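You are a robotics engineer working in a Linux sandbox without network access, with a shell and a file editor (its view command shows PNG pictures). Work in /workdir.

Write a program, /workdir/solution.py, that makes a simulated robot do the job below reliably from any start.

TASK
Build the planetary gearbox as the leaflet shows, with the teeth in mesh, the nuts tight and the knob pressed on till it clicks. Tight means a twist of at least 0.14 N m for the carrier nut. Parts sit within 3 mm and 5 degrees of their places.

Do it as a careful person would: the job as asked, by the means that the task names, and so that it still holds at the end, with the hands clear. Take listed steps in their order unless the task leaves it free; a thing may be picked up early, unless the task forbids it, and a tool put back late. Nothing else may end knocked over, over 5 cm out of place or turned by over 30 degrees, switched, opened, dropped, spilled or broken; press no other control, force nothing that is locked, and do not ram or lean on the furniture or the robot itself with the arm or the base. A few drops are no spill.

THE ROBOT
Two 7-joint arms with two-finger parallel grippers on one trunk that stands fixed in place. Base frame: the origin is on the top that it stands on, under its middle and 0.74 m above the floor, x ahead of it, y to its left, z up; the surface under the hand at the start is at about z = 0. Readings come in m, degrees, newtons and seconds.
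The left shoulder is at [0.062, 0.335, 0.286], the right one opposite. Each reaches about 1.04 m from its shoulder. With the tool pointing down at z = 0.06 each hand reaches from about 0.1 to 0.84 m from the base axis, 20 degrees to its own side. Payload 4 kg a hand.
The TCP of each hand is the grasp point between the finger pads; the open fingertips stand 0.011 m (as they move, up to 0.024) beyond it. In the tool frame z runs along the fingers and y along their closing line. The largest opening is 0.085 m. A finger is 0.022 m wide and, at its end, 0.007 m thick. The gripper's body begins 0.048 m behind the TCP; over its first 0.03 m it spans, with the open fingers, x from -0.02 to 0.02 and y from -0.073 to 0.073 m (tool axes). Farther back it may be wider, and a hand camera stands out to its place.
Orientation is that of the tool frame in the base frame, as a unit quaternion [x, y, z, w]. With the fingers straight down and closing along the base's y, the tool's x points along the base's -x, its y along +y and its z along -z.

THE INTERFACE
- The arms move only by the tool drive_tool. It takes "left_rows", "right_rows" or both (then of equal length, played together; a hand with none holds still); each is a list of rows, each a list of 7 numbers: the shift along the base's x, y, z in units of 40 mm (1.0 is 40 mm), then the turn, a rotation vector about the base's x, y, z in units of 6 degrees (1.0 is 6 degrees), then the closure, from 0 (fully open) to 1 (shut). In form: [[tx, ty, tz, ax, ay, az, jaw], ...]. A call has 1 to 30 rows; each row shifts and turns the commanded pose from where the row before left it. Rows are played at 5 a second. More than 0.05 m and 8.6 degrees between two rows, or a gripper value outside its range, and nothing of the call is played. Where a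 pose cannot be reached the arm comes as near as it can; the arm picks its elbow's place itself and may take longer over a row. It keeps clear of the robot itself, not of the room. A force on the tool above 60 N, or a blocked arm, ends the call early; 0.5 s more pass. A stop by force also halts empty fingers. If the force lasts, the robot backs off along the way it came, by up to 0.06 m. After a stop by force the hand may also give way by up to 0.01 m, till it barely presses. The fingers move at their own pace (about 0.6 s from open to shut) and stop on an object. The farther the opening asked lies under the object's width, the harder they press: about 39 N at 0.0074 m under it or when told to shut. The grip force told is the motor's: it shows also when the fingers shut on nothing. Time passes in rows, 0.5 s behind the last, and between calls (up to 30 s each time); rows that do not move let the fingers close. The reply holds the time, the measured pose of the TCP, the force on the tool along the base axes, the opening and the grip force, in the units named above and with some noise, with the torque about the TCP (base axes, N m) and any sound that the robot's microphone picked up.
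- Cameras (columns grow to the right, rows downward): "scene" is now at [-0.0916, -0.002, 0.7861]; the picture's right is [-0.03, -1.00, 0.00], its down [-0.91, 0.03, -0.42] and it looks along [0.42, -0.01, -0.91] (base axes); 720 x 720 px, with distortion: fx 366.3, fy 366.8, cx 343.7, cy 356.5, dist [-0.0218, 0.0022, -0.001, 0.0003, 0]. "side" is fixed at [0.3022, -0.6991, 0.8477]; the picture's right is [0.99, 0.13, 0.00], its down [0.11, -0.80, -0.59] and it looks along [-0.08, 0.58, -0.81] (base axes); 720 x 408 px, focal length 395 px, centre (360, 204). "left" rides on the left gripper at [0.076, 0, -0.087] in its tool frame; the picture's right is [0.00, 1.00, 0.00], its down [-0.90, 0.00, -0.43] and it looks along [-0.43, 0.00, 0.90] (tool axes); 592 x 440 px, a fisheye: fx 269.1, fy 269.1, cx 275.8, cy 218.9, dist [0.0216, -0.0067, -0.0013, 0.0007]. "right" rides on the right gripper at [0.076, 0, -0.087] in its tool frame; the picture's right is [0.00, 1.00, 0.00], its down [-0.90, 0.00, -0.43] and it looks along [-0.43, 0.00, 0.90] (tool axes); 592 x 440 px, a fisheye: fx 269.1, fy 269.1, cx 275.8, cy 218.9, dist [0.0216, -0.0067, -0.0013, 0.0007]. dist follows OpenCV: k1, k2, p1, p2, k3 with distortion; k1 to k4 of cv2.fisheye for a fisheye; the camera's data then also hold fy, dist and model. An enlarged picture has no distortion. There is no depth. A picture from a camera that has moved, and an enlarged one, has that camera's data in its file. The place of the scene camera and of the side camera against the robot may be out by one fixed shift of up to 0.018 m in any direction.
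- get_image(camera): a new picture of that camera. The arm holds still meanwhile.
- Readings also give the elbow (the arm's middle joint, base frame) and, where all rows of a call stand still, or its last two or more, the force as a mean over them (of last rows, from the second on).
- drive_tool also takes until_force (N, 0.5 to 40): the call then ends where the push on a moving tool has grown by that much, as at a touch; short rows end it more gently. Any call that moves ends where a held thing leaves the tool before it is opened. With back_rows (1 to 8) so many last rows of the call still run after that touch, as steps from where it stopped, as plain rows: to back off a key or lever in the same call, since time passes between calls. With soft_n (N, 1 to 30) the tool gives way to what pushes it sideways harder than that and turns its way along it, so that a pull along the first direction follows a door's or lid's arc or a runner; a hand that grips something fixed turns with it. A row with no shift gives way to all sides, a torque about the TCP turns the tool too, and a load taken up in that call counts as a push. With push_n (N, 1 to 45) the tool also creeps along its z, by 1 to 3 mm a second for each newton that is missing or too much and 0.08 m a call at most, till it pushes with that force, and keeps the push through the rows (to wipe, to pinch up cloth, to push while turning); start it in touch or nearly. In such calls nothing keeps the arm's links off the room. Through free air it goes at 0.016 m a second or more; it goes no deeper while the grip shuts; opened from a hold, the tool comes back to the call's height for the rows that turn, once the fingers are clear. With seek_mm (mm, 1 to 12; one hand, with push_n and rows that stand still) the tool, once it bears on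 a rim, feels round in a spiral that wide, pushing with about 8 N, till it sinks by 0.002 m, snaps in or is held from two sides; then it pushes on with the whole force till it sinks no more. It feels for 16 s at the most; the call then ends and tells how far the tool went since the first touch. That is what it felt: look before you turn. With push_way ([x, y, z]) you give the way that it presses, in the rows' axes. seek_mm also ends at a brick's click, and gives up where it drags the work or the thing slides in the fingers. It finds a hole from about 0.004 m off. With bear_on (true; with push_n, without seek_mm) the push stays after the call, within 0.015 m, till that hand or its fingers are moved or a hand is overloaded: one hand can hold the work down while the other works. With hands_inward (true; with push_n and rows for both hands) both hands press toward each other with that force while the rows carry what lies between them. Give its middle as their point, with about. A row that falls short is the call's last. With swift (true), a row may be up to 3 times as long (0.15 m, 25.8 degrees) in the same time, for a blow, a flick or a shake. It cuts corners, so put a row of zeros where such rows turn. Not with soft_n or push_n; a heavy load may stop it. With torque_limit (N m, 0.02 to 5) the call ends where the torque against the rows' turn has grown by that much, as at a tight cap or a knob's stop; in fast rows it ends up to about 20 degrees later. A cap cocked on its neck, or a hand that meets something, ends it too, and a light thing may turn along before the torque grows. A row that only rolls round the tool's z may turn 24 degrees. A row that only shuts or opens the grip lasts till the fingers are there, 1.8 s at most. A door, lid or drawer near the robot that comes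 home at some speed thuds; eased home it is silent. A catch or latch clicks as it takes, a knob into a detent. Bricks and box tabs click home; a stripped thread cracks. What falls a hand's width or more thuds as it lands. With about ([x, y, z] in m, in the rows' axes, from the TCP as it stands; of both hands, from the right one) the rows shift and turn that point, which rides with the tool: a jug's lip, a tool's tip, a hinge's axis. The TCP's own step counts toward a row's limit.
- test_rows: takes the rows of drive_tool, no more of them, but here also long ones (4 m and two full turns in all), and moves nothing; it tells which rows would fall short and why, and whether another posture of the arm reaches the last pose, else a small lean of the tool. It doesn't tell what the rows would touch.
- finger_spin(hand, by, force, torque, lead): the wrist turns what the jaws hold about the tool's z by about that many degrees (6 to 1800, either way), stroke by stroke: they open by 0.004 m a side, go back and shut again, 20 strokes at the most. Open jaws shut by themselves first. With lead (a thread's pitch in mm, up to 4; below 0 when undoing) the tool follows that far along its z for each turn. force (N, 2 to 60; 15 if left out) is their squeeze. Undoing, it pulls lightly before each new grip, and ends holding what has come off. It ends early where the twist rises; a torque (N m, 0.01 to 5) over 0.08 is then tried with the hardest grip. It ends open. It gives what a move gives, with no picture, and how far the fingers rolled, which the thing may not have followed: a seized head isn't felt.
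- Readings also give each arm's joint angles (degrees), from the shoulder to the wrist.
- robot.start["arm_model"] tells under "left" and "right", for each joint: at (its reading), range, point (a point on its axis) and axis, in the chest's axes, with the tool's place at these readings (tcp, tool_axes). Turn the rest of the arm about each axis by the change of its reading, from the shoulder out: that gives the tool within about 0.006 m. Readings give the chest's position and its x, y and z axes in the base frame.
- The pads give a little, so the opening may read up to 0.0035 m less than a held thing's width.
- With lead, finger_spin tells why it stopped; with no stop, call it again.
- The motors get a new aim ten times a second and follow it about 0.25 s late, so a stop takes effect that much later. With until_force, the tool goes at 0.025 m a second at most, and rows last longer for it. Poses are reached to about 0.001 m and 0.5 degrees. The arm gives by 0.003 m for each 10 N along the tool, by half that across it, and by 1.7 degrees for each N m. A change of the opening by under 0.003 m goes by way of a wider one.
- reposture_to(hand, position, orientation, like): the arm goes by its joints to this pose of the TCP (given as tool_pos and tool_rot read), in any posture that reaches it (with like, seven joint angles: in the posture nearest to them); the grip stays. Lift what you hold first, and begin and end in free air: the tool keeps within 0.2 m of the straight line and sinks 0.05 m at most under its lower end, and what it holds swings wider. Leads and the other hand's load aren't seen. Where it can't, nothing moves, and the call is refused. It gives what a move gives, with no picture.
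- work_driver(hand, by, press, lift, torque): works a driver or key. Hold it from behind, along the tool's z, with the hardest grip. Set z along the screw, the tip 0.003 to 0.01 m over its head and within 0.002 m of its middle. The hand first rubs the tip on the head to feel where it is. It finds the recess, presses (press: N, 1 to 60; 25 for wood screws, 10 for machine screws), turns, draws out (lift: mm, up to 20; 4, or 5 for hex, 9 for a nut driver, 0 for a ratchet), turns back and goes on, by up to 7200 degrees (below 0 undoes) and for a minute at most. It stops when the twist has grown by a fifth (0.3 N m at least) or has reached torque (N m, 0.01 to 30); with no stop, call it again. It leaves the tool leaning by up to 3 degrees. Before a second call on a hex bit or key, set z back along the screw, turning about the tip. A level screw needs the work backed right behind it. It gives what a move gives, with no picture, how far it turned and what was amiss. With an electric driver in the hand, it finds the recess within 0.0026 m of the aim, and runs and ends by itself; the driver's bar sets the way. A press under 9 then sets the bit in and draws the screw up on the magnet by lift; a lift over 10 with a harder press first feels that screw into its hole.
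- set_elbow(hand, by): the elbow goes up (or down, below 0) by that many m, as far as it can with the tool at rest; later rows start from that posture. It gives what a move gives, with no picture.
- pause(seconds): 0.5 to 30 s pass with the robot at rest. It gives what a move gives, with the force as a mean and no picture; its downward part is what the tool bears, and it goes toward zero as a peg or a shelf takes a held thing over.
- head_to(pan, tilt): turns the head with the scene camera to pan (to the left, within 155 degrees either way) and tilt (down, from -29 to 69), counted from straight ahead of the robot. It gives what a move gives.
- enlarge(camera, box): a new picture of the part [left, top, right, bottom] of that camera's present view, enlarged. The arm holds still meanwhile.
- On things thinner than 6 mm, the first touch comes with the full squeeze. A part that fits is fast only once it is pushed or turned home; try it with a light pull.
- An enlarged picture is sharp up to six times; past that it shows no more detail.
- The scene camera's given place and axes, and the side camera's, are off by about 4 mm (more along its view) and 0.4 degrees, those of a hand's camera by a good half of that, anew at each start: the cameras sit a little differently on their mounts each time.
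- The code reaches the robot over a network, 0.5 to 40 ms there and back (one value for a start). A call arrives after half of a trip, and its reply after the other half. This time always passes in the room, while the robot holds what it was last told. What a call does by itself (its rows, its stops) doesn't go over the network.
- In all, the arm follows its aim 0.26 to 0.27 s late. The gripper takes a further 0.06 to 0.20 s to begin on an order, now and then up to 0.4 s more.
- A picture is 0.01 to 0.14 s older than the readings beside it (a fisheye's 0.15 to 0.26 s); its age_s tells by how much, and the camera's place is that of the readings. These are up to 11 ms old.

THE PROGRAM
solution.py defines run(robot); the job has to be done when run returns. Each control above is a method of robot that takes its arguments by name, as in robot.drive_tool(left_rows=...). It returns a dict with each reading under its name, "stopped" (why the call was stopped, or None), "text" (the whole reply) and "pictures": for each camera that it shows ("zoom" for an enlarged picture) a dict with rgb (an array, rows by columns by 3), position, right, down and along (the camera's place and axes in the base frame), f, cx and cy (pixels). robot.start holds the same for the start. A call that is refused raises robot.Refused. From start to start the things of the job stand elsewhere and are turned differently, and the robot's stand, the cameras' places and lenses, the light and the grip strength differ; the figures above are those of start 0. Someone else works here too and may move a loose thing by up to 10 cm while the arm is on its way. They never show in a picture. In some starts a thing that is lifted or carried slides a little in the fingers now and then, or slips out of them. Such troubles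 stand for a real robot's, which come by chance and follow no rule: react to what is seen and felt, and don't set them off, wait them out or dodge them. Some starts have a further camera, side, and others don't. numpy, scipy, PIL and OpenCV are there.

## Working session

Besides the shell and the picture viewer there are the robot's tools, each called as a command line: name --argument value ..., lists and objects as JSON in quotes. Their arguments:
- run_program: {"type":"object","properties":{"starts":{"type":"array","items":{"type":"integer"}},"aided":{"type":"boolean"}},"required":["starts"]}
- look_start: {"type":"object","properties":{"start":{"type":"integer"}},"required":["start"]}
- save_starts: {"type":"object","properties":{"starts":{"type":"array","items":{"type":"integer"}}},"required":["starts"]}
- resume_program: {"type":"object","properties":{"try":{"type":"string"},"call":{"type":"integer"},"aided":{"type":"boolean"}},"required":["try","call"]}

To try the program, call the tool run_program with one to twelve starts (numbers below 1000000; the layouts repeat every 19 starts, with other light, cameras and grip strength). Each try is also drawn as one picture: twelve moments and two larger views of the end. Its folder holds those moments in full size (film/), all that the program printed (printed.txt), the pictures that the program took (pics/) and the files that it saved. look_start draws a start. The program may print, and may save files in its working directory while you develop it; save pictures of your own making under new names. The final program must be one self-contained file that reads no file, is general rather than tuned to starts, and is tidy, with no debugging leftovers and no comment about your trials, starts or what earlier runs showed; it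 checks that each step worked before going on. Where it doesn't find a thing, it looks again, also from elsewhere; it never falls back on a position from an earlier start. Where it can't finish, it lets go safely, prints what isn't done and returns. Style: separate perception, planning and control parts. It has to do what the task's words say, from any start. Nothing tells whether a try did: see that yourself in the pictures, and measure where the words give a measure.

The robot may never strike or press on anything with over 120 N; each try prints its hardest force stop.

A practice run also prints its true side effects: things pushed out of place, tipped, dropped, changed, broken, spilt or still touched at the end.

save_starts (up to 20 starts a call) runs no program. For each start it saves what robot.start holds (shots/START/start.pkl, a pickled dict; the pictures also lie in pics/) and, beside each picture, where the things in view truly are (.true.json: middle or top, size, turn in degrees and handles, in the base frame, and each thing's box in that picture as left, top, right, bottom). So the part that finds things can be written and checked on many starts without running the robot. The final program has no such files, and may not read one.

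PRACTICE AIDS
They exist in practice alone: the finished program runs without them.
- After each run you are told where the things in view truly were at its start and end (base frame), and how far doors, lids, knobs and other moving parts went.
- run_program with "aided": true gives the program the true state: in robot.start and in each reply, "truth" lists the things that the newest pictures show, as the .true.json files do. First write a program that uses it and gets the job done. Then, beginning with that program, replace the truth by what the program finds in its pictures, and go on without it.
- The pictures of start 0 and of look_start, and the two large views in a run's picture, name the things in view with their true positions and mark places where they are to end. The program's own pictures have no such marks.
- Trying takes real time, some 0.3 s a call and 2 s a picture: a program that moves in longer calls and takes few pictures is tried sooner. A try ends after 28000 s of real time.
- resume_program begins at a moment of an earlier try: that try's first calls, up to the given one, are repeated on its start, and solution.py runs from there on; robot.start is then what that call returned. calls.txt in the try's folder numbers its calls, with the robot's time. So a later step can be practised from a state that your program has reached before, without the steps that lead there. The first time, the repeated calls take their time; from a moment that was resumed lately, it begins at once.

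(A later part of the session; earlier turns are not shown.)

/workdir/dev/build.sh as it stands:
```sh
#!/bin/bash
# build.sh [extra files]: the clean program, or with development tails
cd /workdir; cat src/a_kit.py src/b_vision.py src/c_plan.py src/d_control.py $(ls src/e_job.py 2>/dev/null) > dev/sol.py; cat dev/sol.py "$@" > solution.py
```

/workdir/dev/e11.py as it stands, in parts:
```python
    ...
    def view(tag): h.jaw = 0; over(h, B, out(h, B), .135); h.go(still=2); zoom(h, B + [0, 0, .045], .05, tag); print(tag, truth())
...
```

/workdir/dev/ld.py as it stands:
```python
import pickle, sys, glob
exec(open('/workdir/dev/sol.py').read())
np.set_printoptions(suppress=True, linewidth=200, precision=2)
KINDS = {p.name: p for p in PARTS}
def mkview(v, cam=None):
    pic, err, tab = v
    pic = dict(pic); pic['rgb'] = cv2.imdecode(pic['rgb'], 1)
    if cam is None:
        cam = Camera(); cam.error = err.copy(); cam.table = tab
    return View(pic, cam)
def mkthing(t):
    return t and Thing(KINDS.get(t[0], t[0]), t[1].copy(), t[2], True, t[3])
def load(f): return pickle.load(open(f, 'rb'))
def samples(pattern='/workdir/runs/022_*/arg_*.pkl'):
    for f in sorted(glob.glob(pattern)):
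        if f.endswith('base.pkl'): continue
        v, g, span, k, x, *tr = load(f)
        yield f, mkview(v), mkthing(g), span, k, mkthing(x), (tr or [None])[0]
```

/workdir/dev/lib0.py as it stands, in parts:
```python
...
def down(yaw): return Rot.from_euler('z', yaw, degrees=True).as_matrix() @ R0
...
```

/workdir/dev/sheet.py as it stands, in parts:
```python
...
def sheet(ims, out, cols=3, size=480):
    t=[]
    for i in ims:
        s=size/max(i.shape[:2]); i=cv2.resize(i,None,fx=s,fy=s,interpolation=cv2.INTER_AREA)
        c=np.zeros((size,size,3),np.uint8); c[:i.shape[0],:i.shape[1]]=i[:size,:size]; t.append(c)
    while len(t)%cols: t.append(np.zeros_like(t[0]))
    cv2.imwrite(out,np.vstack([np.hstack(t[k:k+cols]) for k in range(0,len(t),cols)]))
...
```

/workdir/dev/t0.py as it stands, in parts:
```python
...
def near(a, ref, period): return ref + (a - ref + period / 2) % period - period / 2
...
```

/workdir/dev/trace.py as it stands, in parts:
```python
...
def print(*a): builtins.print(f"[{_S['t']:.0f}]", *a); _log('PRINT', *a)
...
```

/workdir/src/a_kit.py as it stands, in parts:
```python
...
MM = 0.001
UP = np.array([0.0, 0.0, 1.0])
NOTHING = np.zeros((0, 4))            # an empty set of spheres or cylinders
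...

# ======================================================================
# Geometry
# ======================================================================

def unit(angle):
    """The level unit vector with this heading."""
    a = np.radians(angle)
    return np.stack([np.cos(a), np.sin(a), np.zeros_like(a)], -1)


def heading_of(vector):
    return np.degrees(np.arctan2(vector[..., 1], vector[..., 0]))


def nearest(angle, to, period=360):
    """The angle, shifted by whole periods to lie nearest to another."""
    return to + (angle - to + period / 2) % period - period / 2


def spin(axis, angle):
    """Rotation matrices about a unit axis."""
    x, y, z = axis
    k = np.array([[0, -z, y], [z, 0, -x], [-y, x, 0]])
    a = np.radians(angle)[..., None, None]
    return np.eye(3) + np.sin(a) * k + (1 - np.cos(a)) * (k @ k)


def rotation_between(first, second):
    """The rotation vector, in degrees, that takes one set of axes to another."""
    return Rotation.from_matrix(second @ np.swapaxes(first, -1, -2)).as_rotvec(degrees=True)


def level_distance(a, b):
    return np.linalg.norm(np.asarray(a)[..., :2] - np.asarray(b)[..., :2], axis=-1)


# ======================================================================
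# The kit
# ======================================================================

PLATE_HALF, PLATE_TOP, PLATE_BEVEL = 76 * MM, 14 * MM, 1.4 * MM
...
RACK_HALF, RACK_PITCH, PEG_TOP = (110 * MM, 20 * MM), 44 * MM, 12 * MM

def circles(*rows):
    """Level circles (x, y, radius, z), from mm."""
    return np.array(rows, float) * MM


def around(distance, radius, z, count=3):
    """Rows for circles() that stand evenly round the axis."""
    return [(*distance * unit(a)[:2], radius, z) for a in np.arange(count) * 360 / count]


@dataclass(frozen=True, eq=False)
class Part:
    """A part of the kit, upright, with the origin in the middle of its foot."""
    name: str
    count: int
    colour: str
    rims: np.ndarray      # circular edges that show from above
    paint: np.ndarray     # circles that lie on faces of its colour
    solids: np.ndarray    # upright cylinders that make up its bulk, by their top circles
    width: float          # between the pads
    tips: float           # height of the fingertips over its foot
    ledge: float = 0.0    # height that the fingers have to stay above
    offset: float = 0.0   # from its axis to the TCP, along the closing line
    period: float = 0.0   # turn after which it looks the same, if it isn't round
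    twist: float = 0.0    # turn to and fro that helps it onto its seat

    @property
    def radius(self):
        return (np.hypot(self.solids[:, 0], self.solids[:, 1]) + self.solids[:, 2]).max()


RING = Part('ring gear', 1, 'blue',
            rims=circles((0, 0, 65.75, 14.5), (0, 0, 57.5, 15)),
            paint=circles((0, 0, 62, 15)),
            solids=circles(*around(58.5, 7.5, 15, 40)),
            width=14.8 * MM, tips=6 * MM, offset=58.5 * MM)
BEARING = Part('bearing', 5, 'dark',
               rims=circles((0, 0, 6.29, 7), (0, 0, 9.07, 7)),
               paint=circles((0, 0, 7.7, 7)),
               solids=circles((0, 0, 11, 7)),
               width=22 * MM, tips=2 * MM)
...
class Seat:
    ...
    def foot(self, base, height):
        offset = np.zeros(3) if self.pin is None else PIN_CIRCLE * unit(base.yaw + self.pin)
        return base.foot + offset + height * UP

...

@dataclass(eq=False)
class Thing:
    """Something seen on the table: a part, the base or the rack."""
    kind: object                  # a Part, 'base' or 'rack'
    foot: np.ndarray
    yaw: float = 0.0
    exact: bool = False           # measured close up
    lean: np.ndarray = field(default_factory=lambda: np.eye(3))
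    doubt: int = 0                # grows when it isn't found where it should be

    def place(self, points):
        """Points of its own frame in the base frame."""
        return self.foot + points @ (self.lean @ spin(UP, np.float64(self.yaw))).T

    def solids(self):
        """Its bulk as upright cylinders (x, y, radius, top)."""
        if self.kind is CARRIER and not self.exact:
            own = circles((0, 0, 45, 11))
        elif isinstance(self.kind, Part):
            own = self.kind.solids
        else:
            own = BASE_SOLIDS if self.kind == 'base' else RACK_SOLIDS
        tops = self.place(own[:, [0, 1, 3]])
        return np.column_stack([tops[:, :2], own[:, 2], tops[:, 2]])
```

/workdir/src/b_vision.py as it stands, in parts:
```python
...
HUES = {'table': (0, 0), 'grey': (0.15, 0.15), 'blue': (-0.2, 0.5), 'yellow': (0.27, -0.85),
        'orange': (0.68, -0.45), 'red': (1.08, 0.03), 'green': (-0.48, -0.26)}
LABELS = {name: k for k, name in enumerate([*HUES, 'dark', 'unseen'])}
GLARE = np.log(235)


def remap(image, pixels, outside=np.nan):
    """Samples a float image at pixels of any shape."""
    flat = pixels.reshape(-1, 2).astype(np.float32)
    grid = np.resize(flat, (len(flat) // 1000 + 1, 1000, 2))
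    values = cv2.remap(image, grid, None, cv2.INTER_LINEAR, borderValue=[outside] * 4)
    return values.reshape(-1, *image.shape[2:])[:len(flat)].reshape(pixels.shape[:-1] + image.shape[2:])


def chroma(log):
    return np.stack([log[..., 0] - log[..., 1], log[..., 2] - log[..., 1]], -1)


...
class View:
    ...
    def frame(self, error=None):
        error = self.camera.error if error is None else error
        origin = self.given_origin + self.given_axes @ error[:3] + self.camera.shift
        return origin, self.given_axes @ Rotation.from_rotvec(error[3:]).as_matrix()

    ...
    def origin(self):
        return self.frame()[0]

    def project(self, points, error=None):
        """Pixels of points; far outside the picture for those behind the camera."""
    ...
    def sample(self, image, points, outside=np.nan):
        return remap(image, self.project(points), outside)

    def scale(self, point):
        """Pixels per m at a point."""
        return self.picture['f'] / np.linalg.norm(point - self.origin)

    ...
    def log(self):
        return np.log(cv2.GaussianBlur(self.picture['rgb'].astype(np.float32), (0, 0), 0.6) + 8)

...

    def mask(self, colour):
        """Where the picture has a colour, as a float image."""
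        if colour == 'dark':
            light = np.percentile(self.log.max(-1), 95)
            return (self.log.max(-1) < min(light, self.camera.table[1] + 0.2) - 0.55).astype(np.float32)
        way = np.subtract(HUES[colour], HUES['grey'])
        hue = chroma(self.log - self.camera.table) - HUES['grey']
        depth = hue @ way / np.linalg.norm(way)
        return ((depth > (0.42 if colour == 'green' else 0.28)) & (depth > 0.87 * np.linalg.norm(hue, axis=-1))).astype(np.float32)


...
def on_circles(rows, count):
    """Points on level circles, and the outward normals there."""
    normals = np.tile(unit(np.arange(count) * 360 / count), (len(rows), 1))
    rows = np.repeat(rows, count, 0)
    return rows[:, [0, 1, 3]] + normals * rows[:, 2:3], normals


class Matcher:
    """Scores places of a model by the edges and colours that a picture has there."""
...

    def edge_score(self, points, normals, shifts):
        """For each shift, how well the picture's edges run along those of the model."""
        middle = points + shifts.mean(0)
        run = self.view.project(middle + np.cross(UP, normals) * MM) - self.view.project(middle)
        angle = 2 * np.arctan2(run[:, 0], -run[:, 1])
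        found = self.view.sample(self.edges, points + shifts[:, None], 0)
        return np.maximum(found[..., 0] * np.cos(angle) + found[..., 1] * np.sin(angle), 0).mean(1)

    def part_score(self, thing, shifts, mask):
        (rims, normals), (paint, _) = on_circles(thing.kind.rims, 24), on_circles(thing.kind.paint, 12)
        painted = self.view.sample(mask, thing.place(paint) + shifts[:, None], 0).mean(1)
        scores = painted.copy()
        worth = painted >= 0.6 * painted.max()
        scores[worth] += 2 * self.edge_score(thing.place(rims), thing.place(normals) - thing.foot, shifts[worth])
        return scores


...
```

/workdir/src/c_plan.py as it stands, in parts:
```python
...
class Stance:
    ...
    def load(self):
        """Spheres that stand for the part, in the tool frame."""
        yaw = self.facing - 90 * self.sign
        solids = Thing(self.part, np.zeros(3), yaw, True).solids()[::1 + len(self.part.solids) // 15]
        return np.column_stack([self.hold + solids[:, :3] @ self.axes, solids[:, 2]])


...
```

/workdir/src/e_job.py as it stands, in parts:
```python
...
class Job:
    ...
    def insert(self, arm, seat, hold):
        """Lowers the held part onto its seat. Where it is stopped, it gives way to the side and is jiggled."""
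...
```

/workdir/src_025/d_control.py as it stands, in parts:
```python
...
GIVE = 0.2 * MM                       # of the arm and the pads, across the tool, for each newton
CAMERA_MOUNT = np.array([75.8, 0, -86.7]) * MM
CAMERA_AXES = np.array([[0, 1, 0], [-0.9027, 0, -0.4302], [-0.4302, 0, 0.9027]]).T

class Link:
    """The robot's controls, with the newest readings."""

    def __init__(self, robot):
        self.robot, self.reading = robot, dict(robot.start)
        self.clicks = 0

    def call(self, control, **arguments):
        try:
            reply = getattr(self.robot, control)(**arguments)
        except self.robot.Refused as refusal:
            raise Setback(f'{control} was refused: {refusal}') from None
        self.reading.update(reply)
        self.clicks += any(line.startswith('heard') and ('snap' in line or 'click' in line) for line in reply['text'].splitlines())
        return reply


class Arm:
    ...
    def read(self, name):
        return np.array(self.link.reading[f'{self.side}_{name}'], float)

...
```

View /workdir/pics/s.png

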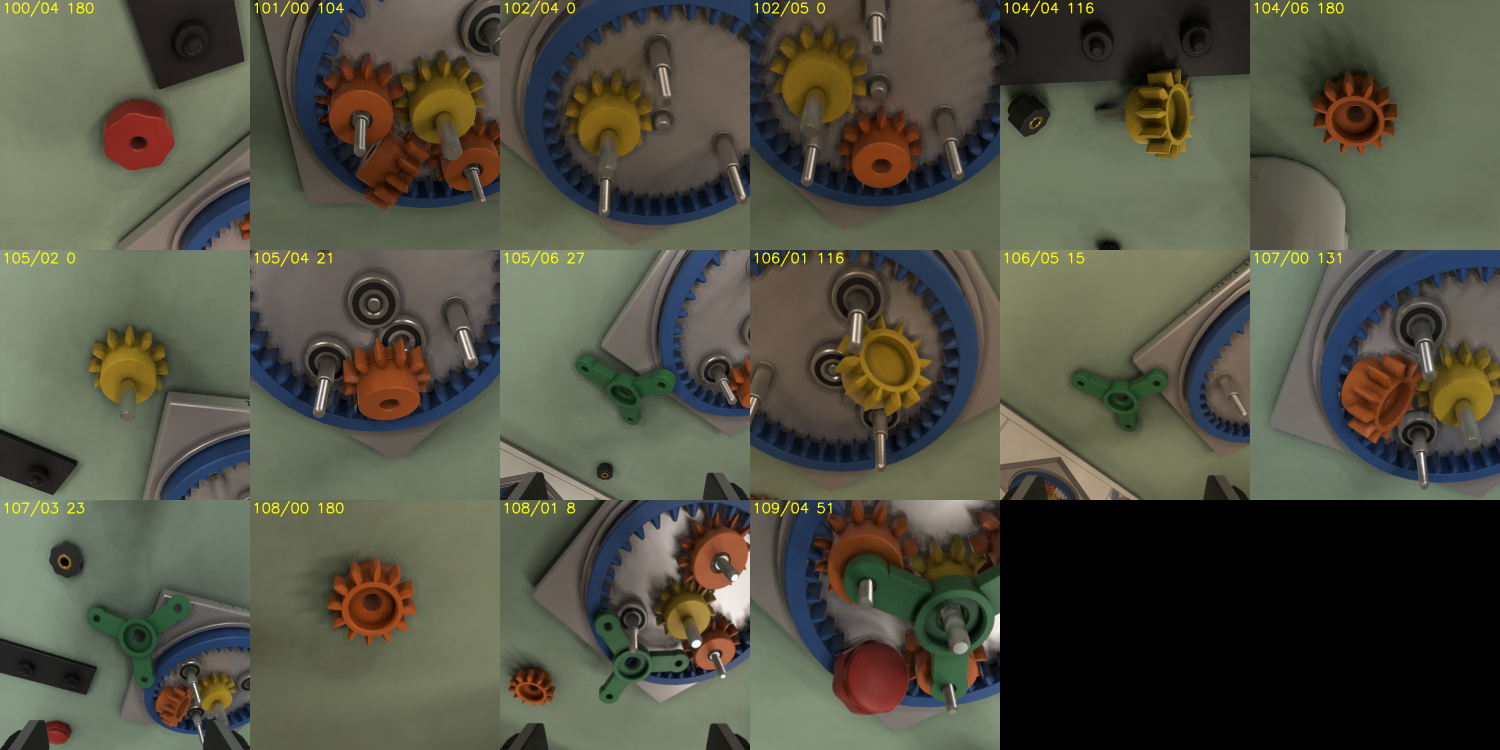

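```bash
cd /workdir; cat > dev/ed.py <<'E'
K,V,P,C,J=('/workdir/src/'+n for n in ('a_kit.py','b_vision.py','c_plan.py','d_control.py','e_job.py'))
def sub(path, old, new):
    s = open(path).read(); assert s.count(old) == 1, (s.count(old), path, old[:70]); open(path, 'w').write(s.replace(old, new))
def between(path, first, last, new):
    s = open(path).read(); assert s.count(first) == 1, (s.count(first), first); i = s.index(first); j = s.index(last, i + 1) if last else len(s)
    open(path, 'w').write(s[:i] + new + s[j:])
E
python3 - <<'E'
exec(open('/workdir/dev/ed.py').read())
between(K, 'def circles(*rows):', '@dataclass(frozen=True, eq=False)\nclass Seat', '''def circles(*rows):
    """Level circles (x, y, radius, z), from mm."""
    return np.array(rows, float) * MM


def around(distance, radius, z, count=3):
    """Rows for circles() that stand evenly round the axis."""
    return [(*distance * unit(a)[:2], radius, z) for a in np.arange(count) * 360 / count]


@dataclass(frozen=True)
class Tube:
    """A piece of a shape, in mm. A flat one is a mark on a face."""
    radius: float
    bottom: float
    top: float
    bore: float = 0.0
    coloured: bool = True
    at: tuple = (0, 0)


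@dataclass(frozen=True, eq=False)
class Part:
    """A part of the kit, upright, with the origin in the middle of its foot."""
    name: str
    count: int
    colour: str
    rims: np.ndarray      # circular edges that show from above
    paint: np.ndarray     # circles that lie on faces of its colour
    solids: np.ndarray    # upright cylinders that make up its bulk, by their top circles
    tubes: tuple          # its shape as it shows from any side
    width: float          # between the pads
    tips: float           # height of the fingertips over its foot
    belly: tuple          # its greatest width and the height of that, for a rough grasp
    ledge: float = 0.0    # height that the fingers have to stay above
    offset: float = 0.0   # from its axis to the TCP, along the closing line
    period: float = 0.0   # turn after which it looks the same, if it isn't round
    twist: float = 0.0    # turn to and fro that helps it onto its seat

    @property
    def radius(self):
        return (np.hypot(self.solids[:, 0], self.solids[:, 1]) + self.solids[:, 2]).max()

    def drop(self, cosine):
        """How far its lowest point is under the middle of its belly, by the cosine of its lean."""
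        sine = np.sqrt(np.maximum(1 - cosine**2, 0))
        return np.max([(self.belly[1] - z * MM) * cosine + (tube.radius + np.hypot(*tube.at) / 2) * MM * sine
                       for tube in self.tubes for z in (tube.bottom, tube.top)], 0)


RING = Part('ring gear', 1, 'blue',
            rims=circles((0, 0, 65.75, 14.5), (0, 0, 57.5, 15)),
            paint=circles((0, 0, 62, 15)),
            solids=circles(*around(58.5, 7.5, 15, 40)),
            tubes=(Tube(66, 0, 15, bore=53),),
            width=14.8 * MM, tips=6 * MM, belly=(14.8 * MM, 7.5 * MM), offset=58.5 * MM)
BEARING = Part('bearing', 5, 'dark',
               rims=circles((0, 0, 6.29, 7), (0, 0, 9.07, 7)),
               paint=circles((0, 0, 7.7, 7)),
               solids=circles((0, 0, 11, 7)),
               tubes=(Tube(11, 0.1, 6.9, coloured=False), Tube(9.1, 0, 0, bore=6.3), Tube(9.1, 7, 7, bore=6.3)),
               width=22 * MM, tips=2 * MM, belly=(22 * MM, 3.5 * MM))
SUN = Part('sun gear', 1, 'yellow',
           rims=circles((0, 0, 13.45, 22), (0, 0, 2.55, 48)),
           paint=circles((0, 0, 11.5, 22), (0, 0, 9, 22)),
           solids=circles((0, 0, 20.5, 11), (0, 0, 14, 22), (0, 0, 4, 48)),
           tubes=(Tube(19, 0, 11), Tube(14, 11, 22), Tube(4, 22, 48, coloured=False)),
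           width=28 * MM, tips=13.5 * MM, belly=(40 * MM, 6 * MM), ledge=11 * MM)
PLANET = Part('planet gear', 3, 'orange',
              rims=circles((0, 0, 13.66, 22), (0, 0, 5.07, 22), (0, 0, 4.5, 21.2)),
              paint=circles((0, 0, 12, 22), (0, 0, 7, 22)),
              solids=circles((0, 0, 20.5, 11), (0, 0, 14, 22)),
              tubes=(Tube(19, 0, 11), Tube(14, 11, 22)),
              width=28 * MM, tips=14.5 * MM, belly=(40 * MM, 6 * MM), ledge=11 * MM, twist=14)
CARRIER = Part('carrier', 1, 'green',
               rims=circles((0, 0, 14.9, 10.4), (0, 0, 11.9, 11), (0, 0, 11.25, 9.4), *around(36, 2.8, 7)),
               paint=circles((0, 0, 13.4, 11), *around(36, 5.5, 7), *around(23, 4, 7)),
               solids=circles((0, 0, 15, 11), *around(22, 8, 7), *around(36, 8.3, 7)),
               tubes=(Tube(15, 0, 11), *[Tube(8.5, 0, 7, at=row[:2]) for row in around(23, 0, 0) + around(36, 0, 0)]),
               width=59.5 * MM, tips=1.5 * MM, belly=(59.5 * MM, 3.5 * MM), offset=14.6 * MM, period=120, twist=1.2)
NUT = Part('nut', 3, 'dark',
           rims=circles((0, 0, 4.3, 14), (0, 0, 2.67, 14)),
           paint=circles((0, 0, 5.5, 14), (0, 0, 8, 14)),
           solids=circles((0, 0, 10, 14.4)),
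           tubes=(Tube(7, 0, 4.5), Tube(9.7, 4.5, 14), Tube(4.3, 14.2, 14.2, bore=2.7, coloured=False)),
           width=19.5 * MM, tips=6.5 * MM, belly=(19.5 * MM, 9.5 * MM))
KNOB = Part('knob', 1, 'red',
            rims=circles((0, 0, 15.85, 15.5), (0, 0, 12.9, 17.7)),
            paint=circles((0, 0, 14, 17), (0, 0, 8, 18)),
            solids=circles((0, 0, 18, 11), (0, 0, 16, 18)),
            tubes=(Tube(17.5, 0, 12), Tube(15.5, 12, 17.5)),
            width=32 * MM, tips=10 * MM, belly=(35 * MM, 6 * MM), ledge=8.5 * MM)
PARTS = (RING, BEARING, SUN, PLANET, CARRIER, NUT, KNOB)

BASE_SOLIDS = circles(*[(x, y, 11, 14) for x in np.linspace(-67, 67, 11) for y in np.linspace(-67, 67, 11)],
                      *around(68.7, 2.5, 18, 90), (0, 0, 4, 22), *around(36, 4, 60))
RACK_SOLIDS = circles(*[(x, 0, 22, 6) for x in np.linspace(-92, 92, 11)],
                      *[(x, 0, 6, 21) for x in np.arange(-2, 3) * 44])


''')
between(K, '@dataclass(eq=False)\nclass Thing', None, '''@dataclass(eq=False)
class Thing:
    """Something seen on the table: a part, the base or the rack."""
    kind: object                  # a Part, 'base' or 'rack'
    foot: np.ndarray
    yaw: float = 0.0
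    exact: bool = False           # measured close up
    lean: np.ndarray = field(default_factory=lambda: np.eye(3))
    doubt: int = 0                # grows when it isn't found where it should be
    unsure: bool = False          # it may have tipped over

    @property
    def axes(self):
        return self.lean @ spin(UP, np.float64(self.yaw))

    @property
    def tipped(self):
        return self.lean[2, 2] < np.cos(np.radians(5))

    @property
    def footing(self):
        """The point under a part's middle, level with its lowest one."""
        return self.place(self.kind.belly[1] * UP) - self.kind.drop(self.lean[2, 2]) * UP if self.tipped else self.foot

    def place(self, points):
        """Points of its own frame in the base frame."""
        return self.foot + points @ self.axes.T

    def solids(self):
        """Its bulk as upright cylinders (x, y, radius, top)."""
        if self.kind is CARRIER and not self.exact:
            own = circles((0, 0, 45, 11))
        elif isinstance(self.kind, Part):
            own = self.kind.solids
        else:
            own = BASE_SOLIDS if self.kind == 'base' else RACK_SOLIDS
        own = np.vstack([own, own * [1, 1, 1, 0]]) if self.tipped else own
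        tops = self.place(own[:, [0, 1, 3]])
        return np.column_stack([tops[:, :2], own[:, 2], tops[:, 2] + own[:, 2] * np.linalg.norm(self.lean[:2, 2])])
''')
sub(V, '''# ======================================================================
# Perception: what is known of the table''', '''# ======================================================================
# Perception: parts that may lie in any way
# ======================================================================

def cast(part, feet, axes, origin, rays):
    """For each pose of a part and each ray: how far off it meets the part, and whether that has its colour there."""
    rays, axis = rays.astype(np.float32), axes[:, :, 2].astype(np.float32)
    climb = axis @ rays.T + 1e-6
    spread = 1 - climb**2 + 1e-5
    depth, coloured = np.full(climb.shape, np.inf, np.float32), np.zeros(climb.shape, bool)
    for tube in part.tubes:
        start = ((origin - feet) / MM - axes[:, :, :2] @ tube.at).astype(np.float32)
        height = (start * axis).sum(1, keepdims=True)
        closest = (height * climb - start @ rays.T) / spread
        miss = (start**2).sum(1, keepdims=True) - height**2 - closest**2 * spread
        ends = (tube.bottom - height) / climb, (tube.top - height) / climb
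        along = np.clip(closest, np.minimum(*ends), np.maximum(*ends))
        meets = (miss + (along - closest)**2 * spread < tube.radius**2) & (along < depth)
        if tube.bore:
            meets &= miss + np.maximum((ends[0] - closest)**2, (ends[1] - closest)**2) * spread > tube.bore**2
        depth, coloured = np.where(meets, along, depth), np.where(meets, tube.coloured, coloured)
    return depth * MM, coloured


class Silhouette:
    """A part's colour round a place in a picture, less what the known things hide or account for."""

    def __init__(self, view, mask, part, middle, reach, known, count=40):
        self.part, self.origin = part, view.origin
        self.distance = np.linalg.norm(middle - self.origin)
        self.step = 2 * reach / (count - 1)
        self.frame = Rotation.align_vectors([middle - self.origin], [UP])[0].as_matrix()
        line = np.linspace(-reach, reach, count)
        rays = np.stack(np.meshgrid(line, line, [self.distance]), -1).reshape(-1, 3) @ self.frame.T
        self.rays = rays / np.linalg.norm(rays, axis=1, keepdims=True)
        colour = view.sample(cv2.GaussianBlur(mask, (0, 0), 0.35 * self.step * view.scale(middle)), self.origin + rays)
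        ignored = np.isnan(colour) | view.hidden(self.rays)
        for thing in known:
            if thing.kind == 'rack':
                floor = (self.origin + self.rays * (0.003 - self.origin[2]) / self.rays[:, 2:] - thing.foot) @ thing.axes
                ignored |= (part.colour == 'dark') & (abs(floor[:, :2]) < np.add(RACK_HALF, 0.006)).all(1) & (colour > 0.5) & (part is NUT)
            elif level_distance(thing.foot, middle) < thing.kind.radius + 2 * reach:
                shifts = np.vstack([np.zeros(3), 1.5 * MM * unit(np.arange(0, 360, 60))])
                depth, coloured = cast(thing.kind, thing.foot + shifts, np.tile(thing.axes, (7, 1, 1)), self.origin, self.rays)
                ignored |= np.isfinite(depth).any(0) if thing.kind.colour == part.colour else depth[0] < self.distance - 0.008
        self.weight = (~ignored).astype(np.float32)
        self.colour = np.where(ignored, 0, colour).astype(np.float32)

    def overlap(self, feet, axes):
        """For each pose, the area that model and picture share and that which either covers."""
        coloured = cast(self.part, feet, axes, self.origin, self.rays)[1].astype(np.float32)
        shared = coloured @ self.colour
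        return np.array([shared, coloured @ self.weight + self.colour.sum() - shared])

    def fullness(self, points, radius):
        """How much of the colour lies within a radius of each point."""
        count = round(np.sqrt(len(self.rays)))
        local = (points - self.origin) @ self.frame
        cells = local[..., :2] * self.distance / local[..., 2:] / self.step + (count - 1) / 2
        return remap(cv2.GaussianBlur(self.colour.reshape(count, count), (0, 0), 0.7 * radius / self.step), cells, 0)


def fit_pose(silhouettes, part, middle, upward):
    """Searches for the pose that fills the silhouettes best, with the part's axis pointing up or down. Gives its share too."""
    random = np.random.default_rng(0)
    belly = part.belly[1] * UP
    middles, turns = np.tile(middle, (400, 1)), Rotation.random(400, random_state=0)
    for spread in np.geomspace(1, 0.04, 14):
        middles = middles + random.normal(size=middles.shape) * spread * (0.003 + 0.12 * part.radius)
        turns = Rotation.from_rotvec(random.normal(size=middles.shape) * spread * 25, degrees=True) * turns
        axes = turns.as_matrix()
        axes[:, :, 1:] *= np.where((axes[:, 2:, 2:] > 0) == upward, 1, -1)
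        middles[:, 2] = np.maximum(middles[:, 2], part.drop(axes[:, 2, 2]) - MM)
        feet = middles - axes @ belly
        shared, covered = sum(silhouette.overlap(feet, axes) for silhouette in silhouettes)
        best = np.argsort(-shared / (covered + 1))[:20]
        middles, turns = np.tile(middles[best], (8, 1)), Rotation.from_matrix(np.tile(axes[best], (8, 1, 1)))
    k = best[0]
    lean = Rotation.align_vectors([axes[k, :, 2]], [UP])[0].as_matrix()
    return Thing(part, feet[k], float(heading_of(lean.T @ axes[k, :, 0])), True, lean), shared[k] / (covered[k] + 1)


# ======================================================================
# Perception: what is known of the table''')
sub(V, '''    def scale(self, point):''', '''    def hidden(self, rays):
        """Which rays of a hand's camera end on its open fingers."""
        local = rays @ self.given_axes @ CAMERA_AXES.T
        tips = CAMERA_MOUNT + local * (0.012 - CAMERA_MOUNT[2]) / local[:, 2:]
        return (tips[:, 0] < 0.014) & (abs(tips[:, 1]) > 0.038)

    def scale(self, point):''')
s=open(C).read(); i=s.index('CAMERA_MOUNT ='); j=s.index('\n\nclass Link'); cam=s[i:j]; open(C,'w').write(s[:i]+s[j:])
sub(V, "GLARE = np.log(235)\n", "GLARE = np.log(235)\n"+cam)
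E
dev/build.sh; cat > dev/t_pose.py <<'E'
import sys, time; exec(open('/workdir/dev/ld.py').read())
sys.path.insert(0,'/workdir/dev'); from sheet import sheet
from multiprocessing import Pool
def known_of(d):
    return [mkthing(t) for t in d['known'] if t and t[0] != 'base']
def one(f):
    d=load(f); part=KINDS[d['part']]; tr=d['true']
    if not tr: return
    views=[mkview(v) for v in d['views']]; c=np.array(tr['centre']); t=time.process_time()
    mid=c+np.random.default_rng(1).normal(0,.002,3)
    sil=[Silhouette(v, v.mask(part.colour), part, mid, 1.45*part.radius, known_of(d)) for v in views]
    res=[fit_pose(sil, part, mid, up) for up in (True, False)]
    mz=part.solids[:,3].max()/2
    return f"{f.split('start')[1][:3]}/{f.split('drop_')[1][:8]} {d['where'][:4]} v{len(views)} T{tr['tilt']:3} z{c[2]*1000:.0f} " + ' | '.join(f"{q:.2f} t{np.degrees(np.arccos(x.lean[2,2])):.0f} {np.round((x.place(mz*UP)-c)*1000).astype(int).tolist()}" for x,q in res)+f' {time.process_time()-t:.0f}s'
if __name__=='__main__':
    fs=sorted(glob.glob(f'/workdir/runs/026_*/drop_*{sys.argv[1]}_near.pkl'))
    with Pool(6) as p:
        for r in p.map(one, fs):
            if r: print(r)
E
nproc; export OMP_NUM_THREADS=1 OPENBLAS_NUM_THREADS=1; for p in planet sun knob carrier; do python3 dev/t_pose.py $p; done 2>&1 | cut -c1-130
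```

```text
2
101/00_plane base v3 T104 z34 0.77 t32 [0, 0, 4] | 0.85 t109 [0, -1, 1] 1s
102/05_plane base v3 T  0 z25 0.85 t28 [0, -1, 0] | 0.85 t146 [-1, 0, -5] 1s
102/06_plane tabl v3 T  0 z11 0.88 t3 [0, 0, 0] | 0.74 t114 [1, 1, 5] 1s
102/07_plane tabl v3 T  0 z11 0.87 t4 [1, 1, 1] | 0.76 t179 [2, 2, -1] 1s
103/00_plane tabl v3 T  0 z11 0.88 t4 [0, -1, 0] | 0.75 t179 [1, 0, -1] 1s
103/01_plane tabl v3 T  0 z11 0.86 t3 [0, 1, 0] | 0.74 t114 [1, 2, 5] 1s
103/02_plane base v3 T  0 z11 0.88 t3 [0, 0, 0] | 0.75 t179 [1, -1, -1] 1s
104/05_plane base v3 T  0 z11 0.84 t2 [1, -1, 1] | 0.76 t112 [1, -3, 6] 1s
104/06_plane tabl v3 T180 z11 0.77 t24 [2, -2, 7] | 0.77 t122 [0, 2, 6] 1s
104/07_plane tabl v3 T  0 z11 0.85 t4 [0, 0, 0] | 0.75 t175 [-3, 0, 0] 1s
105/03_plane tabl v3 T  0 z11 0.85 t4 [0, -1, 0] | 0.75 t180 [0, 0, -1] 1s
105/04_plane base v3 T 21 z32 0.84 t29 [0, 0, 0] | 0.83 t154 [-1, -1, -6] 1s
105/05_plane tabl v3 T  0 z11 0.88 t2 [0, 0, 0] | 0.75 t180 [1, 0, -1] 1s
106/02_plane base v3 T  0 z11 0.87 t2 [1, 0, 0] | 0.76 t179 [2, -1, -1] 1s
106/03_plane tabl v3 T  0 z11 0.88 t4 [0, 0, 0] | 0.75 t180 [1, 0, -1] 1s
106/04_plane tabl v3 T  0 z11 0.89 t1 [0, 0, 0] | 0.76 t180 [2, 1, -1] 1s
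107/00_plane base v3 T131 z31 0.78 t41 [-3, 3, 3] | 0.86 t132 [0, 0, 1] 1s
107/01_plane tabl v2 T  0 z11 0.81 t7 [0, 1, 1] | 0.77 t114 [0, 0, 5] 1s
107/02_plane tabl v3 T  0 z11 0.84 t1 [0, 0, 1] | 0.73 t180 [0, 1, -1] 1s
108/00_plane base v3 T180 z11 0.86 t30 [2, -1, 7] | 0.86 t179 [0, 0, -1] 1s
102/04_sun_n base v3 T  0 z38 0.79 t2 [0, -1, 1] | 0.80 t95 [-15, -5, -19] 1s
104/04_sun_n base v3 T116 z13 0.81 t31 [-2, -22, 23] | 0.90 t115 [1, 0, 1] 1s
105/02_sun_n tabl v3 T  0 z24 0.82 t1 [1, 0, 1] | 0.67 t112 [-4, 10, -12] 1s
106/01_sun_n base v3 T116 z27 0.78 t87 [-26, -17, 8] | 0.88 t117 [0, -1, 0] 1s
100/04_knob_ base v3 T180 z9 0.91 t17 [1, 1, 4] | 0.91 t177 [0, 0, 0] 1s
101/06_knob_ tabl v3 T  0 z9 0.92 t1 [1, 0, -1] | 0.86 t179 [1, 0, -1] 1s
104/13_knob_ tabl v3 T  0 z9 0.92 t1 [0, -1, -1] | 0.85 t180 [1, -1, -1] 1s
105/11_knob_ tabl v3 T  0 z9 0.91 t1 [0, -1, -1] | 0.85 t180 [0, -1, -1] 1s
106/10_knob_ tabl v3 T  0 z9 0.91 t1 [0, 0, -1] | 0.86 t179 [2, 0, -1] 1s
107/08_knob_ tabl v3 T  0 z9 0.91 t1 [0, 0, -1] | 0.86 t180 [0, 0, -1] 1s
108/06_knob_ tabl v3 T  0 z9 0.92 t1 [0, -1, 0] | 0.84 t180 [1, -1, -1] 1s
109/04_knob_ base v3 T 51 z38 0.84 t52 [-1, -1, -1] | 0.80 t128 [-1, 1, -1] 1s
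101/01_carri tabl v3 T  0 z6 0.83 t1 [-8, -5, 0] | 0.80 t179 [-8, -5, -1] 2s
102/08_carri tabl v3 T  0 z6 0.84 t1 [-3, 8, 0] | 0.81 t179 [-3, 8, -1] 2s
103/03_carri tabl v3 T  0 z6 0.85 t2 [5, -7, 0] | 0.82 t179 [5, -8, -1] 2s
104/08_carri tabl v3 T  0 z6 0.84 t1 [-8, 5, 0] | 0.81 t178 [-8, 5, -1] 2s
105/06_carri base v3 T 27 z21 0.84 t27 [8, -1, -5] | 0.84 t153 [6, -1, -7] 2s
106/05_carri base v3 T 15 z14 0.84 t15 [9, 0, -1] | 0.84 t166 [8, 0, -5] 2s
107/03_carri base v3 T 23 z18 0.82 t25 [0, 8, 3] | 0.81 t157 [1, 9, 0] 2s
108/01_carri base v3 T  8 z36 0.77 t8 [4, -8, -1] | 0.76 t172 [4, -8, -4] 2s
```

```bash
cd /workdir; python3 - <<'E'
exec(open('/workdir/dev/ed.py').read())
sub(K, "    paint: np.ndarray     # circles that lie", "    under: np.ndarray     # those that show from below\n    paint: np.ndarray     # circles that lie")
sub(K, "(0, 0, 57.5, 15)),\n", "(0, 0, 57.5, 15)),\n            under=NOTHING,\n")
sub(K, "(0, 0, 9.07, 7)),\n", "(0, 0, 9.07, 7)),\n               under=NOTHING,\n")
sub(K, "(0, 0, 2.55, 48)),\n", "(0, 0, 2.55, 48)),\n           under=circles((0, 0, 11.3, 0)),\n")
sub(K, "(0, 0, 4.5, 21.2)),\n", "(0, 0, 4.5, 21.2)),\n              under=circles((0, 0, 11.3, 0)),\n")
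sub(K, "*around(36, 2.8, 7)),\n", "*around(36, 2.8, 7)),\n               under=NOTHING,\n")
sub(K, "(0, 0, 2.67, 14)),\n", "(0, 0, 2.67, 14)),\n           under=circles((0, 0, 6.6, 0), (0, 0, 3.4, 0)),\n")
sub(K, "(0, 0, 12.9, 17.7)),\n", "(0, 0, 12.9, 17.7)),\n            under=circles((0, 0, 4.2, 0)),\n")
between(V, "    def edge_score(self, points, normals, shifts):", "    def part_score", '''    def agreement(self, points, tangents, shifts=0.0):
        """How well the picture's edges run along the tangents, on average over each set of shifted points."""
        middle = points + np.mean(shifts, 0) if np.ndim(shifts) else points
        run = self.view.project(middle + tangents * MM) - self.view.project(middle)
        angle = 2 * np.arctan2(run[..., 0], -run[..., 1])
        found = self.view.sample(self.edges, points + shifts, 0)
        return np.maximum(found[..., 0] * np.cos(angle) + found[..., 1] * np.sin(angle), 0).mean(-1)

    def edge_score(self, points, normals, shifts):
        """For each shift, how well the picture's edges run along level ones with these normals."""
        return self.agreement(points, np.cross(UP, normals), shifts[:, None])

''')
between(V, "class Silhouette:", "# ======================================================================\n# Perception: what is known", '''class Silhouette:
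    """A part's colour round a place in a picture, less what the known things hide or account for."""

    def __init__(self, view, part, middle, reach, known, count=40):
        self.view, self.part, self.middle, self.origin = view, part, middle, view.origin
        self.distance = np.linalg.norm(middle - self.origin)
        self.step = 2 * reach / (count - 1)
        self.frame = Rotation.align_vectors([middle - self.origin], [UP])[0].as_matrix()
        line = np.linspace(-reach, reach, count)
        rays = np.stack(np.meshgrid(line, line, [self.distance]), -1).reshape(-1, 3) @ self.frame.T
        self.rays = rays / np.linalg.norm(rays, axis=1, keepdims=True)
        mask = cv2.GaussianBlur(view.mask(part.colour), (0, 0), 0.35 * self.step * view.scale(middle))
        colour = view.sample(mask, self.origin + rays)
        ignored = np.isnan(colour) | view.hidden(self.rays)
        for thing in known:
            if thing.kind == 'rack' and part.colour == 'dark':
                floor = (self.origin + self.rays * (0.003 - self.origin[2]) / self.rays[:, 2:] - thing.foot) @ thing.axes
                ignored |= (abs(floor[:, :2]) < np.add(RACK_HALF, 0.006)).all(1) & (colour > 0.5) & (part is NUT)
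            elif isinstance(thing.kind, Part) and level_distance(thing.foot, middle) < thing.kind.radius + 2 * reach:
                shifts = np.vstack([np.zeros(3), 1.5 * MM * unit(np.arange(0, 360, 60))])
                depth, _ = cast(thing.kind, thing.foot + shifts, np.tile(thing.axes, (7, 1, 1)), self.origin, self.rays)
                ignored |= np.isfinite(depth).any(0) if thing.kind.colour == part.colour else depth[0] < self.distance - 0.008
        self.weight = (~ignored).astype(np.float32)
        self.colour = np.where(ignored, 0, colour).astype(np.float32)

    @cached_property
    def matcher(self):
        return Matcher(self.view, self.middle, 0.035 * self.part.radius)

    def overlap(self, feet, axes):
        """For each pose, the area that model and picture share and that which either covers."""
        coloured = cast(self.part, feet, axes, self.origin, self.rays)[1].astype(np.float32)
        shared = coloured @ self.colour
        return np.array([shared, coloured @ self.weight + self.colour.sum() - shared])

    def rim_score(self, feet, axes):
        """For each pose, how well the rims on the end that faces the camera show, and how far it faces the camera."""
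        facing = axes[:, :, 2] @ -self.frame[:, 2]
        scores = np.zeros(len(feet))
        for rims, shown in ((self.part.rims, facing > 0), (self.part.under, facing < 0)):
            if len(rims) and shown.any():
                points, normals = on_circles(rims, 16)
                turns = axes[shown].transpose(0, 2, 1)
                scores[shown] = self.matcher.agreement(feet[shown, None] + points @ turns, np.cross(UP, normals) @ turns)
        return scores, np.clip(2.5 * abs(facing) - 0.25, 0, 1)

    def fullness(self, points, radius):
        """How much of the colour lies within a radius of each point."""
        count = round(np.sqrt(len(self.rays)))
        local = (points - self.origin) @ self.frame
        cells = local[..., :2] * self.distance / local[..., 2:] / self.step + (count - 1) / 2
        return remap(cv2.GaussianBlur(self.colour.reshape(count, count), (0, 0), 0.7 * radius / self.step), cells, 0)


def fit_pose(silhouettes, part, middle, lean):
    """Searches for the pose that agrees best with the pictures, from about this place and lean. Gives its score too."""
    random = np.random.default_rng(0)
    middles = np.tile(middle, (400, 1))
    turns = Rotation.from_euler('zyz', random.uniform([0, lean, 0], [360, lean, 360], (400, 3)), degrees=True)
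    for spread in np.geomspace(1, 0.04, 14):
        middles = middles + random.normal(size=middles.shape) * spread * (0.002 + 0.1 * part.radius)
        turns = Rotation.from_rotvec(random.normal(size=middles.shape) * spread * 15, degrees=True) * turns
        axes = turns.as_matrix()
        middles[:, 2] = np.maximum(middles[:, 2], part.drop(axes[:, 2, 2]) - MM)
        feet = middles - part.belly[1] * axes[:, :, 2]
        shared, covered = sum(silhouette.overlap(feet, axes) for silhouette in silhouettes)
        rims, shown = np.stack([silhouette.rim_score(feet, axes) for silhouette in silhouettes], 1)
        shares, rims = shared / (covered + 1), (rims * shown).sum(0) / (shown.sum(0) + 0.3)
        scores = shares + 0.4 * rims
        best = np.tile(np.argsort(-scores)[:20], 8)
        middles, turns = middles[best], turns[best]
    k = best[0]
    lean = Rotation.align_vectors([axes[k, :, 2]], [UP])[0].as_matrix()
    return Thing(part, feet[k], float(heading_of(lean.T @ axes[k, :, 0])), True, lean), scores[k], shares[k], rims[k]


''')
sub(V, '''    def mask(self, colour):
''', '''    @cache
    def mask(self, colour):
''')
E
sed -i 's/    @cache\n    def mask//' src/b_vision.py; python3 - <<'E'
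exec(open('/workdir/dev/ed.py').read())
sub(V, "    @cache\n    def mask(self, colour):", "    def mask(self, colour):")
s=open('/workdir/dev/t_pose.py').read()
s=s.replace("Silhouette(v, v.mask(part.colour), part,","Silhouette(v, part,").replace("for up in (True, False)]","for up in ((0,60,120,180) if len(part.under) else (0,40,80) if part is BEARING else (0,30))]; res=sorted(res,key=lambda r:-r[1]); ang=lambda x:np.degrees(np.arccos(x.lean[2,2])); res=[res[0]]+[r for r in res if abs(ang(r[0])-ang(res[0][0]))>25][:1]; T=min(tr['tilt'],180-tr['tilt']) if part is BEARING else tr['tilt']; bad=abs(ang(res[0][0])-T)>12 or np.linalg.norm(res[0][0].place(part.solids[:,3].max()/2*UP)-c)>.003+.01*(part is CARRIER)")
s=s.replace("""f"{q:.2f} t""","""f"{q:.2f}={a:.2f}+{b:.2f} t""").replace("for x,q in res)+f' {time.process_time()-t:.0f}s'","for x,q,a,b in res)+' BAD'*int(bad)").replace('Pool(6)','Pool(2)')
open('/workdir/dev/t_pose.py','w').write(s)
E
dev/build.sh; export OMP_NUM_THREADS=1 OPENBLAS_NUM_THREADS=1; for p in planet sun knob carrier; do python3 dev/t_pose.py $p; done 2>&1 | grep -v 'tabl v3 T  0.*]$' | cut -c1-130; for p in nut bearing; do python3 dev/t_pose.py $p; done 2>&1 | cut -c1-130
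```

```text
101/00_plane base v3 T104 z34 1.11=0.84+0.69 t104 [1, -1, 0] | 0.93=0.74+0.47 t26 [2, 2, 6]
102/05_plane base v3 T  0 z25 1.19=0.84+0.87 t1 [0, 0, -1] | 1.02=0.84+0.45 t178 [0, 0, -7]
103/02_plane base v3 T  0 z11 1.22=0.88+0.86 t1 [0, 0, -1] | 0.90=0.68+0.57 t162 [0, 0, 3]
104/05_plane base v3 T  0 z11 1.18=0.84+0.86 t2 [0, 0, 0] | 0.91=0.70+0.54 t151 [1, -2, 4]
104/06_plane tabl v3 T180 z11 1.13=0.77+0.89 t179 [-1, -1, -1] | 0.98=0.74+0.60 t5 [-1, 0, 1]
105/04_plane base v3 T 21 z32 1.15=0.83+0.80 t22 [-1, -1, -1] | 0.95=0.82+0.34 t153 [-2, -1, -7]
106/02_plane base v3 T  0 z11 1.21=0.87+0.87 t1 [0, -1, -1] | 0.91=0.69+0.56 t157 [1, -1, 4]
107/00_plane base v3 T131 z31 1.18=0.85+0.82 t132 [0, 0, 0] | 0.94=0.76+0.45 t39 [0, 3, 4]
107/01_plane tabl v2 T  0 z11 1.14=0.81+0.83 t1 [-1, 0, -1] | 0.92=0.69+0.57 t148 [1, -1, 5]
108/00_plane base v3 T180 z11 1.21=0.86+0.88 t180 [0, 0, -1] | 1.03=0.85+0.44 t29 [2, -1, 7]
102/04_sun_n base v3 T  0 z38 1.04=0.79+0.63 t1 [0, 0, 0] | 0.94=0.79+0.38 t95 [-15, -6, -20]
104/04_sun_n base v3 T116 z13 0.98=0.80+0.46 t117 [-9, -24, 1] | 0.88=0.81+0.18 t23 [-3, -19, 25] BAD
106/01_sun_n base v3 T116 z27 1.01=0.83+0.45 t135 [-3, -2, -4] | 0.92=0.76+0.40 t97 [-24, -18, 5] BAD
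100/04_knob_ base v3 T180 z9 1.26=0.91+0.88 t179 [0, 0, -1] | 1.08=0.90+0.45 t17 [0, 1, 4]
109/04_knob_ base v3 T 51 z38 1.05=0.83+0.55 t51 [-2, 0, 0] | 0.92=0.76+0.39 t130 [0, 2, 2]
105/06_carri base v3 T 27 z21 1.16=0.84+0.79 t28 [8, -2, -4]
106/05_carri base v3 T 15 z14 1.16=0.84+0.80 t15 [9, 0, -1]
107/03_carri base v3 T 23 z18 1.12=0.82+0.76 t23 [0, 8, 4]
108/01_carri base v3 T  8 z36 1.07=0.76+0.76 t8 [4, -9, -2]
100/00_nut_n base v3 T  0 z36 0.89=0.56+0.81 t3 [1, 0, 0] | 0.74=0.56+0.47 t166 [2, 2, 0]
100/01_nut_n rack v3 T 12 z13 0.88=0.55+0.81 t11 [1, 0, 0] | 0.53=0.37+0.40 t93 [5, -3, 6]
100/02_nut_n tabl v3 T  0 z7 1.10=0.75+0.87 t3 [0, 0, 0] | 0.90=0.72+0.44 t172 [1, 0, 1]
101/04_nut_n base v3 T 35 z43 0.71=0.40+0.79 t32 [1, -1, 0] | 0.69=0.44+0.64 t69 [5, -5, 8]
102/09_nut_n tabl v3 T  0 z7 1.10=0.75+0.88 t3 [0, 0, 0] | 0.91=0.73+0.45 t175 [0, 1, 2]
102/10_nut_n tabl v3 T  0 z7 0.00=0.00+0.00 t37 [8, 6, 4] | 0.00=0.00+0.00 t72 [6, 6, 4] BAD
102/11_nut_n tabl v3 T180 z7 1.21=0.89+0.78 t177 [1, 1, -1] | 0.92=0.67+0.61 t0 [0, 1, -1]
103/04_nut_n base v3 T180 z21 0.89=0.62+0.68 t173 [1, 0, -1] | 0.77=0.58+0.48 t101 [4, 2, -2]
103/05_nut_n rack v3 T180 z7 1.08=0.78+0.75 t178 [1, 0, -1] | 0.80=0.61+0.46 t83 [1, 2, 2]
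104/09_nut_n tabl v3 T180 z7 1.10=0.82+0.70 t174 [1, 0, 0] | 0.87=0.67+0.49 t85 [0, 0, 2]
105/07_nut_n tabl v3 T  0 z7 1.08=0.74+0.86 t1 [0, 0, -1] | 0.89=0.71+0.44 t173 [0, 1, 1]
105/08_nut_n tabl v3 T180 z7 1.19=0.89+0.76 t176 [0, -1, 0] | 0.89=0.73+0.40 t90 [0, 0, 2]
105/09_nut_n tabl v3 T  0 z7 1.11=0.76+0.88 t2 [0, -1, -1] | 0.90=0.73+0.42 t171 [0, 0, 1]
106/06_nut_n tabl v3 T180 z7 1.19=0.88+0.77 t177 [1, 0, -1] | 0.88=0.63+0.63 t4 [1, -1, 0]
106/07_nut_n tabl v3 T180 z7 1.14=0.86+0.72 t177 [1, 0, 0] | 0.89=0.66+0.57 t2 [1, 0, -1]
106/08_nut_n tabl v3 T180 z7 1.14=0.87+0.68 t176 [1, 0, 0] | 0.90=0.72+0.45 t89 [0, 0, 2]
107/04_nut_n base v3 T 67 z24 0.90=0.63+0.67 t67 [0, 1, 1] | 0.80=0.61+0.48 t134 [-1, 2, 0]
107/05_nut_n rack v3 T 90 z10 1.00=0.72+0.71 t91 [0, 0, 0] | 0.89=0.77+0.31 t163 [1, -1, 0]
107/06_nut_n tabl v3 T180 z7 1.17=0.86+0.78 t176 [0, 1, -1] | 0.90=0.67+0.58 t3 [0, 1, 0]
108/02_nut_n rack v3 T 90 z10 1.04=0.75+0.71 t87 [0, 0, 0] | 1.02=0.88+0.36 t169 [3, 1, -1]
108/03_nut_n base v3 T 90 z24 0.72=0.50+0.53 t106 [0, -2, 1] | 0.70=0.55+0.38 t169 [-1, -2, 2] BAD
108/04_nut_n rack v3 T 90 z10 1.06=0.80+0.64 t95 [1, -1, -1] | 0.96=0.81+0.38 t162 [0, -1, -1]
109/00_nut_n tabl v3 T  0 z7 1.11=0.76+0.88 t3 [-1, 0, 0] | 0.89=0.72+0.42 t176 [-1, 0, 3]
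109/01_nut_n base v3 T180 z7 1.13=0.82+0.78 t178 [-1, 0, -1] | 0.84=0.60+0.59 t2 [-1, 0, -1]
109/02_nut_n rack v3 T  0 z7 1.10=0.75+0.87 t1 [0, 0, -1] | 0.88=0.71+0.41 t179 [0, 0, 2]
100/03_beari base v3 T 90 z11 0.39=0.25+0.36 t2 [6, 0, -8] BAD
101/05_beari base v3 T  0 z18 0.57=0.21+0.90 t2 [1, 0, -1]
102/00_beari tabl v3 T  0 z4 0.75=0.39+0.91 t1 [0, 0, -1]
102/01_beari base v3 T  0 z4 0.77=0.40+0.90 t1 [0, 0, -1]
102/02_beari tabl v3 T  0 z4 0.79=0.43+0.91 t1 [1, 1, -1]
102/03_beari rack v3 T180 z4 0.76=0.40+0.91 t2 [0, 1, -1]
102/12_beari rack v3 T 24 z12 0.46=0.10+0.90 t23 [1, 1, 0]
103/07_beari base v3 T 56 z25 0.52=0.18+0.84 t54 [1, 0, -1]
104/00_beari tabl v3 T  0 z4 0.71=0.35+0.90 t5 [0, 0, -1]
104/01_beari base v3 T  0 z18 0.56=0.22+0.85 t1 [0, 0, -1]
104/02_beari tabl v3 T  0 z4 0.76=0.39+0.91 t1 [0, -1, 0]
104/03_beari rack v3 T180 z4 0.73=0.37+0.90 t1 [0, -1, -1]
104/12_beari tabl v3 T  0 z4 0.79=0.43+0.90 t3 [0, 0, -1]
105/00_beari base v3 T180 z18 0.64=0.28+0.90 t2 [0, 0, -1]
105/01_beari tabl v3 T  0 z4 0.74=0.38+0.90 t1 [0, 0, -1]
105/10_beari tabl v3 T180 z4 0.77=0.41+0.90 t1 [0, 0, -1]
106/00_beari rack v3 T161 z7 0.54=0.18+0.90 t19 [0, 0, -1]
106/09_beari tabl v3 T180 z4 0.69=0.33+0.91 t1 [1, 0, -1]
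107/07_beari rack v3 T 17 z6 0.54=0.18+0.91 t17 [-1, 1, 0]
108/05_beari tabl v3 T  0 z4 0.76=0.39+0.91 t2 [0, 0, 0]
```

```bash
cd /workdir; cat > /tmp/m.py <<'E'
import sys; exec(open('/workdir/dev/ld.py').read())
sys.path.insert(0,'/workdir/dev'); from sheet import sheet
top,bot=[],[]
for key,k in (('100/03',0),('100/03',1),('102/12',0),('103/07',1),('101/05',0),('104/01',2)):
    s,n=key.split('/'); d=load(glob.glob(f'/workdir/runs/026_start{s}/drop_{n}_*near.pkl')[0]); v=mkview(d['views'][k])
    size=int(4.5e-3*v.scale(d['place']))|1; g=v.log.max(-1); bh=cv2.morphologyEx(g,cv2.MORPH_BLACKHAT,cv2.getStructuringElement(cv2.MORPH_ELLIPSE,(size,size)))
    dull=np.linalg.norm(chroma(v.log-v.camera.table)-HUES['grey'],axis=-1)<.25
    top.append(v.picture['rgb'][...,::-1].copy()); bot.append((np.dstack([v.mask('dark')*.6,(bh>.35)*dull,(bh>.35)*dull])*255).astype(np.uint8))
t2,b2=[],[]
for key,k in (('108/03',0),('108/03',1),('101/04',0),('100/01',1),('103/04',0),('108/02',2)):
    s,n=key.split('/'); d=load(glob.glob(f'/workdir/runs/026_start{s}/drop_{n}_*near.pkl')[0]); v=mkview(d['views'][k])
    hue=chroma(v.log-v.camera.table); dull=np.linalg.norm(hue-HUES['grey'],axis=-1)<.17
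    t2.append(v.picture['rgb'][...,::-1].copy()); b2.append((np.dstack([v.mask('dark')*.6,v.mask('dark')*dull,v.mask('dark')*dull])*255).astype(np.uint8))
sheet(top+bot+t2+b2,'/workdir/pics/s.png',6,250)
E
python3 /tmp/m.py
```

```text
(no output)
```

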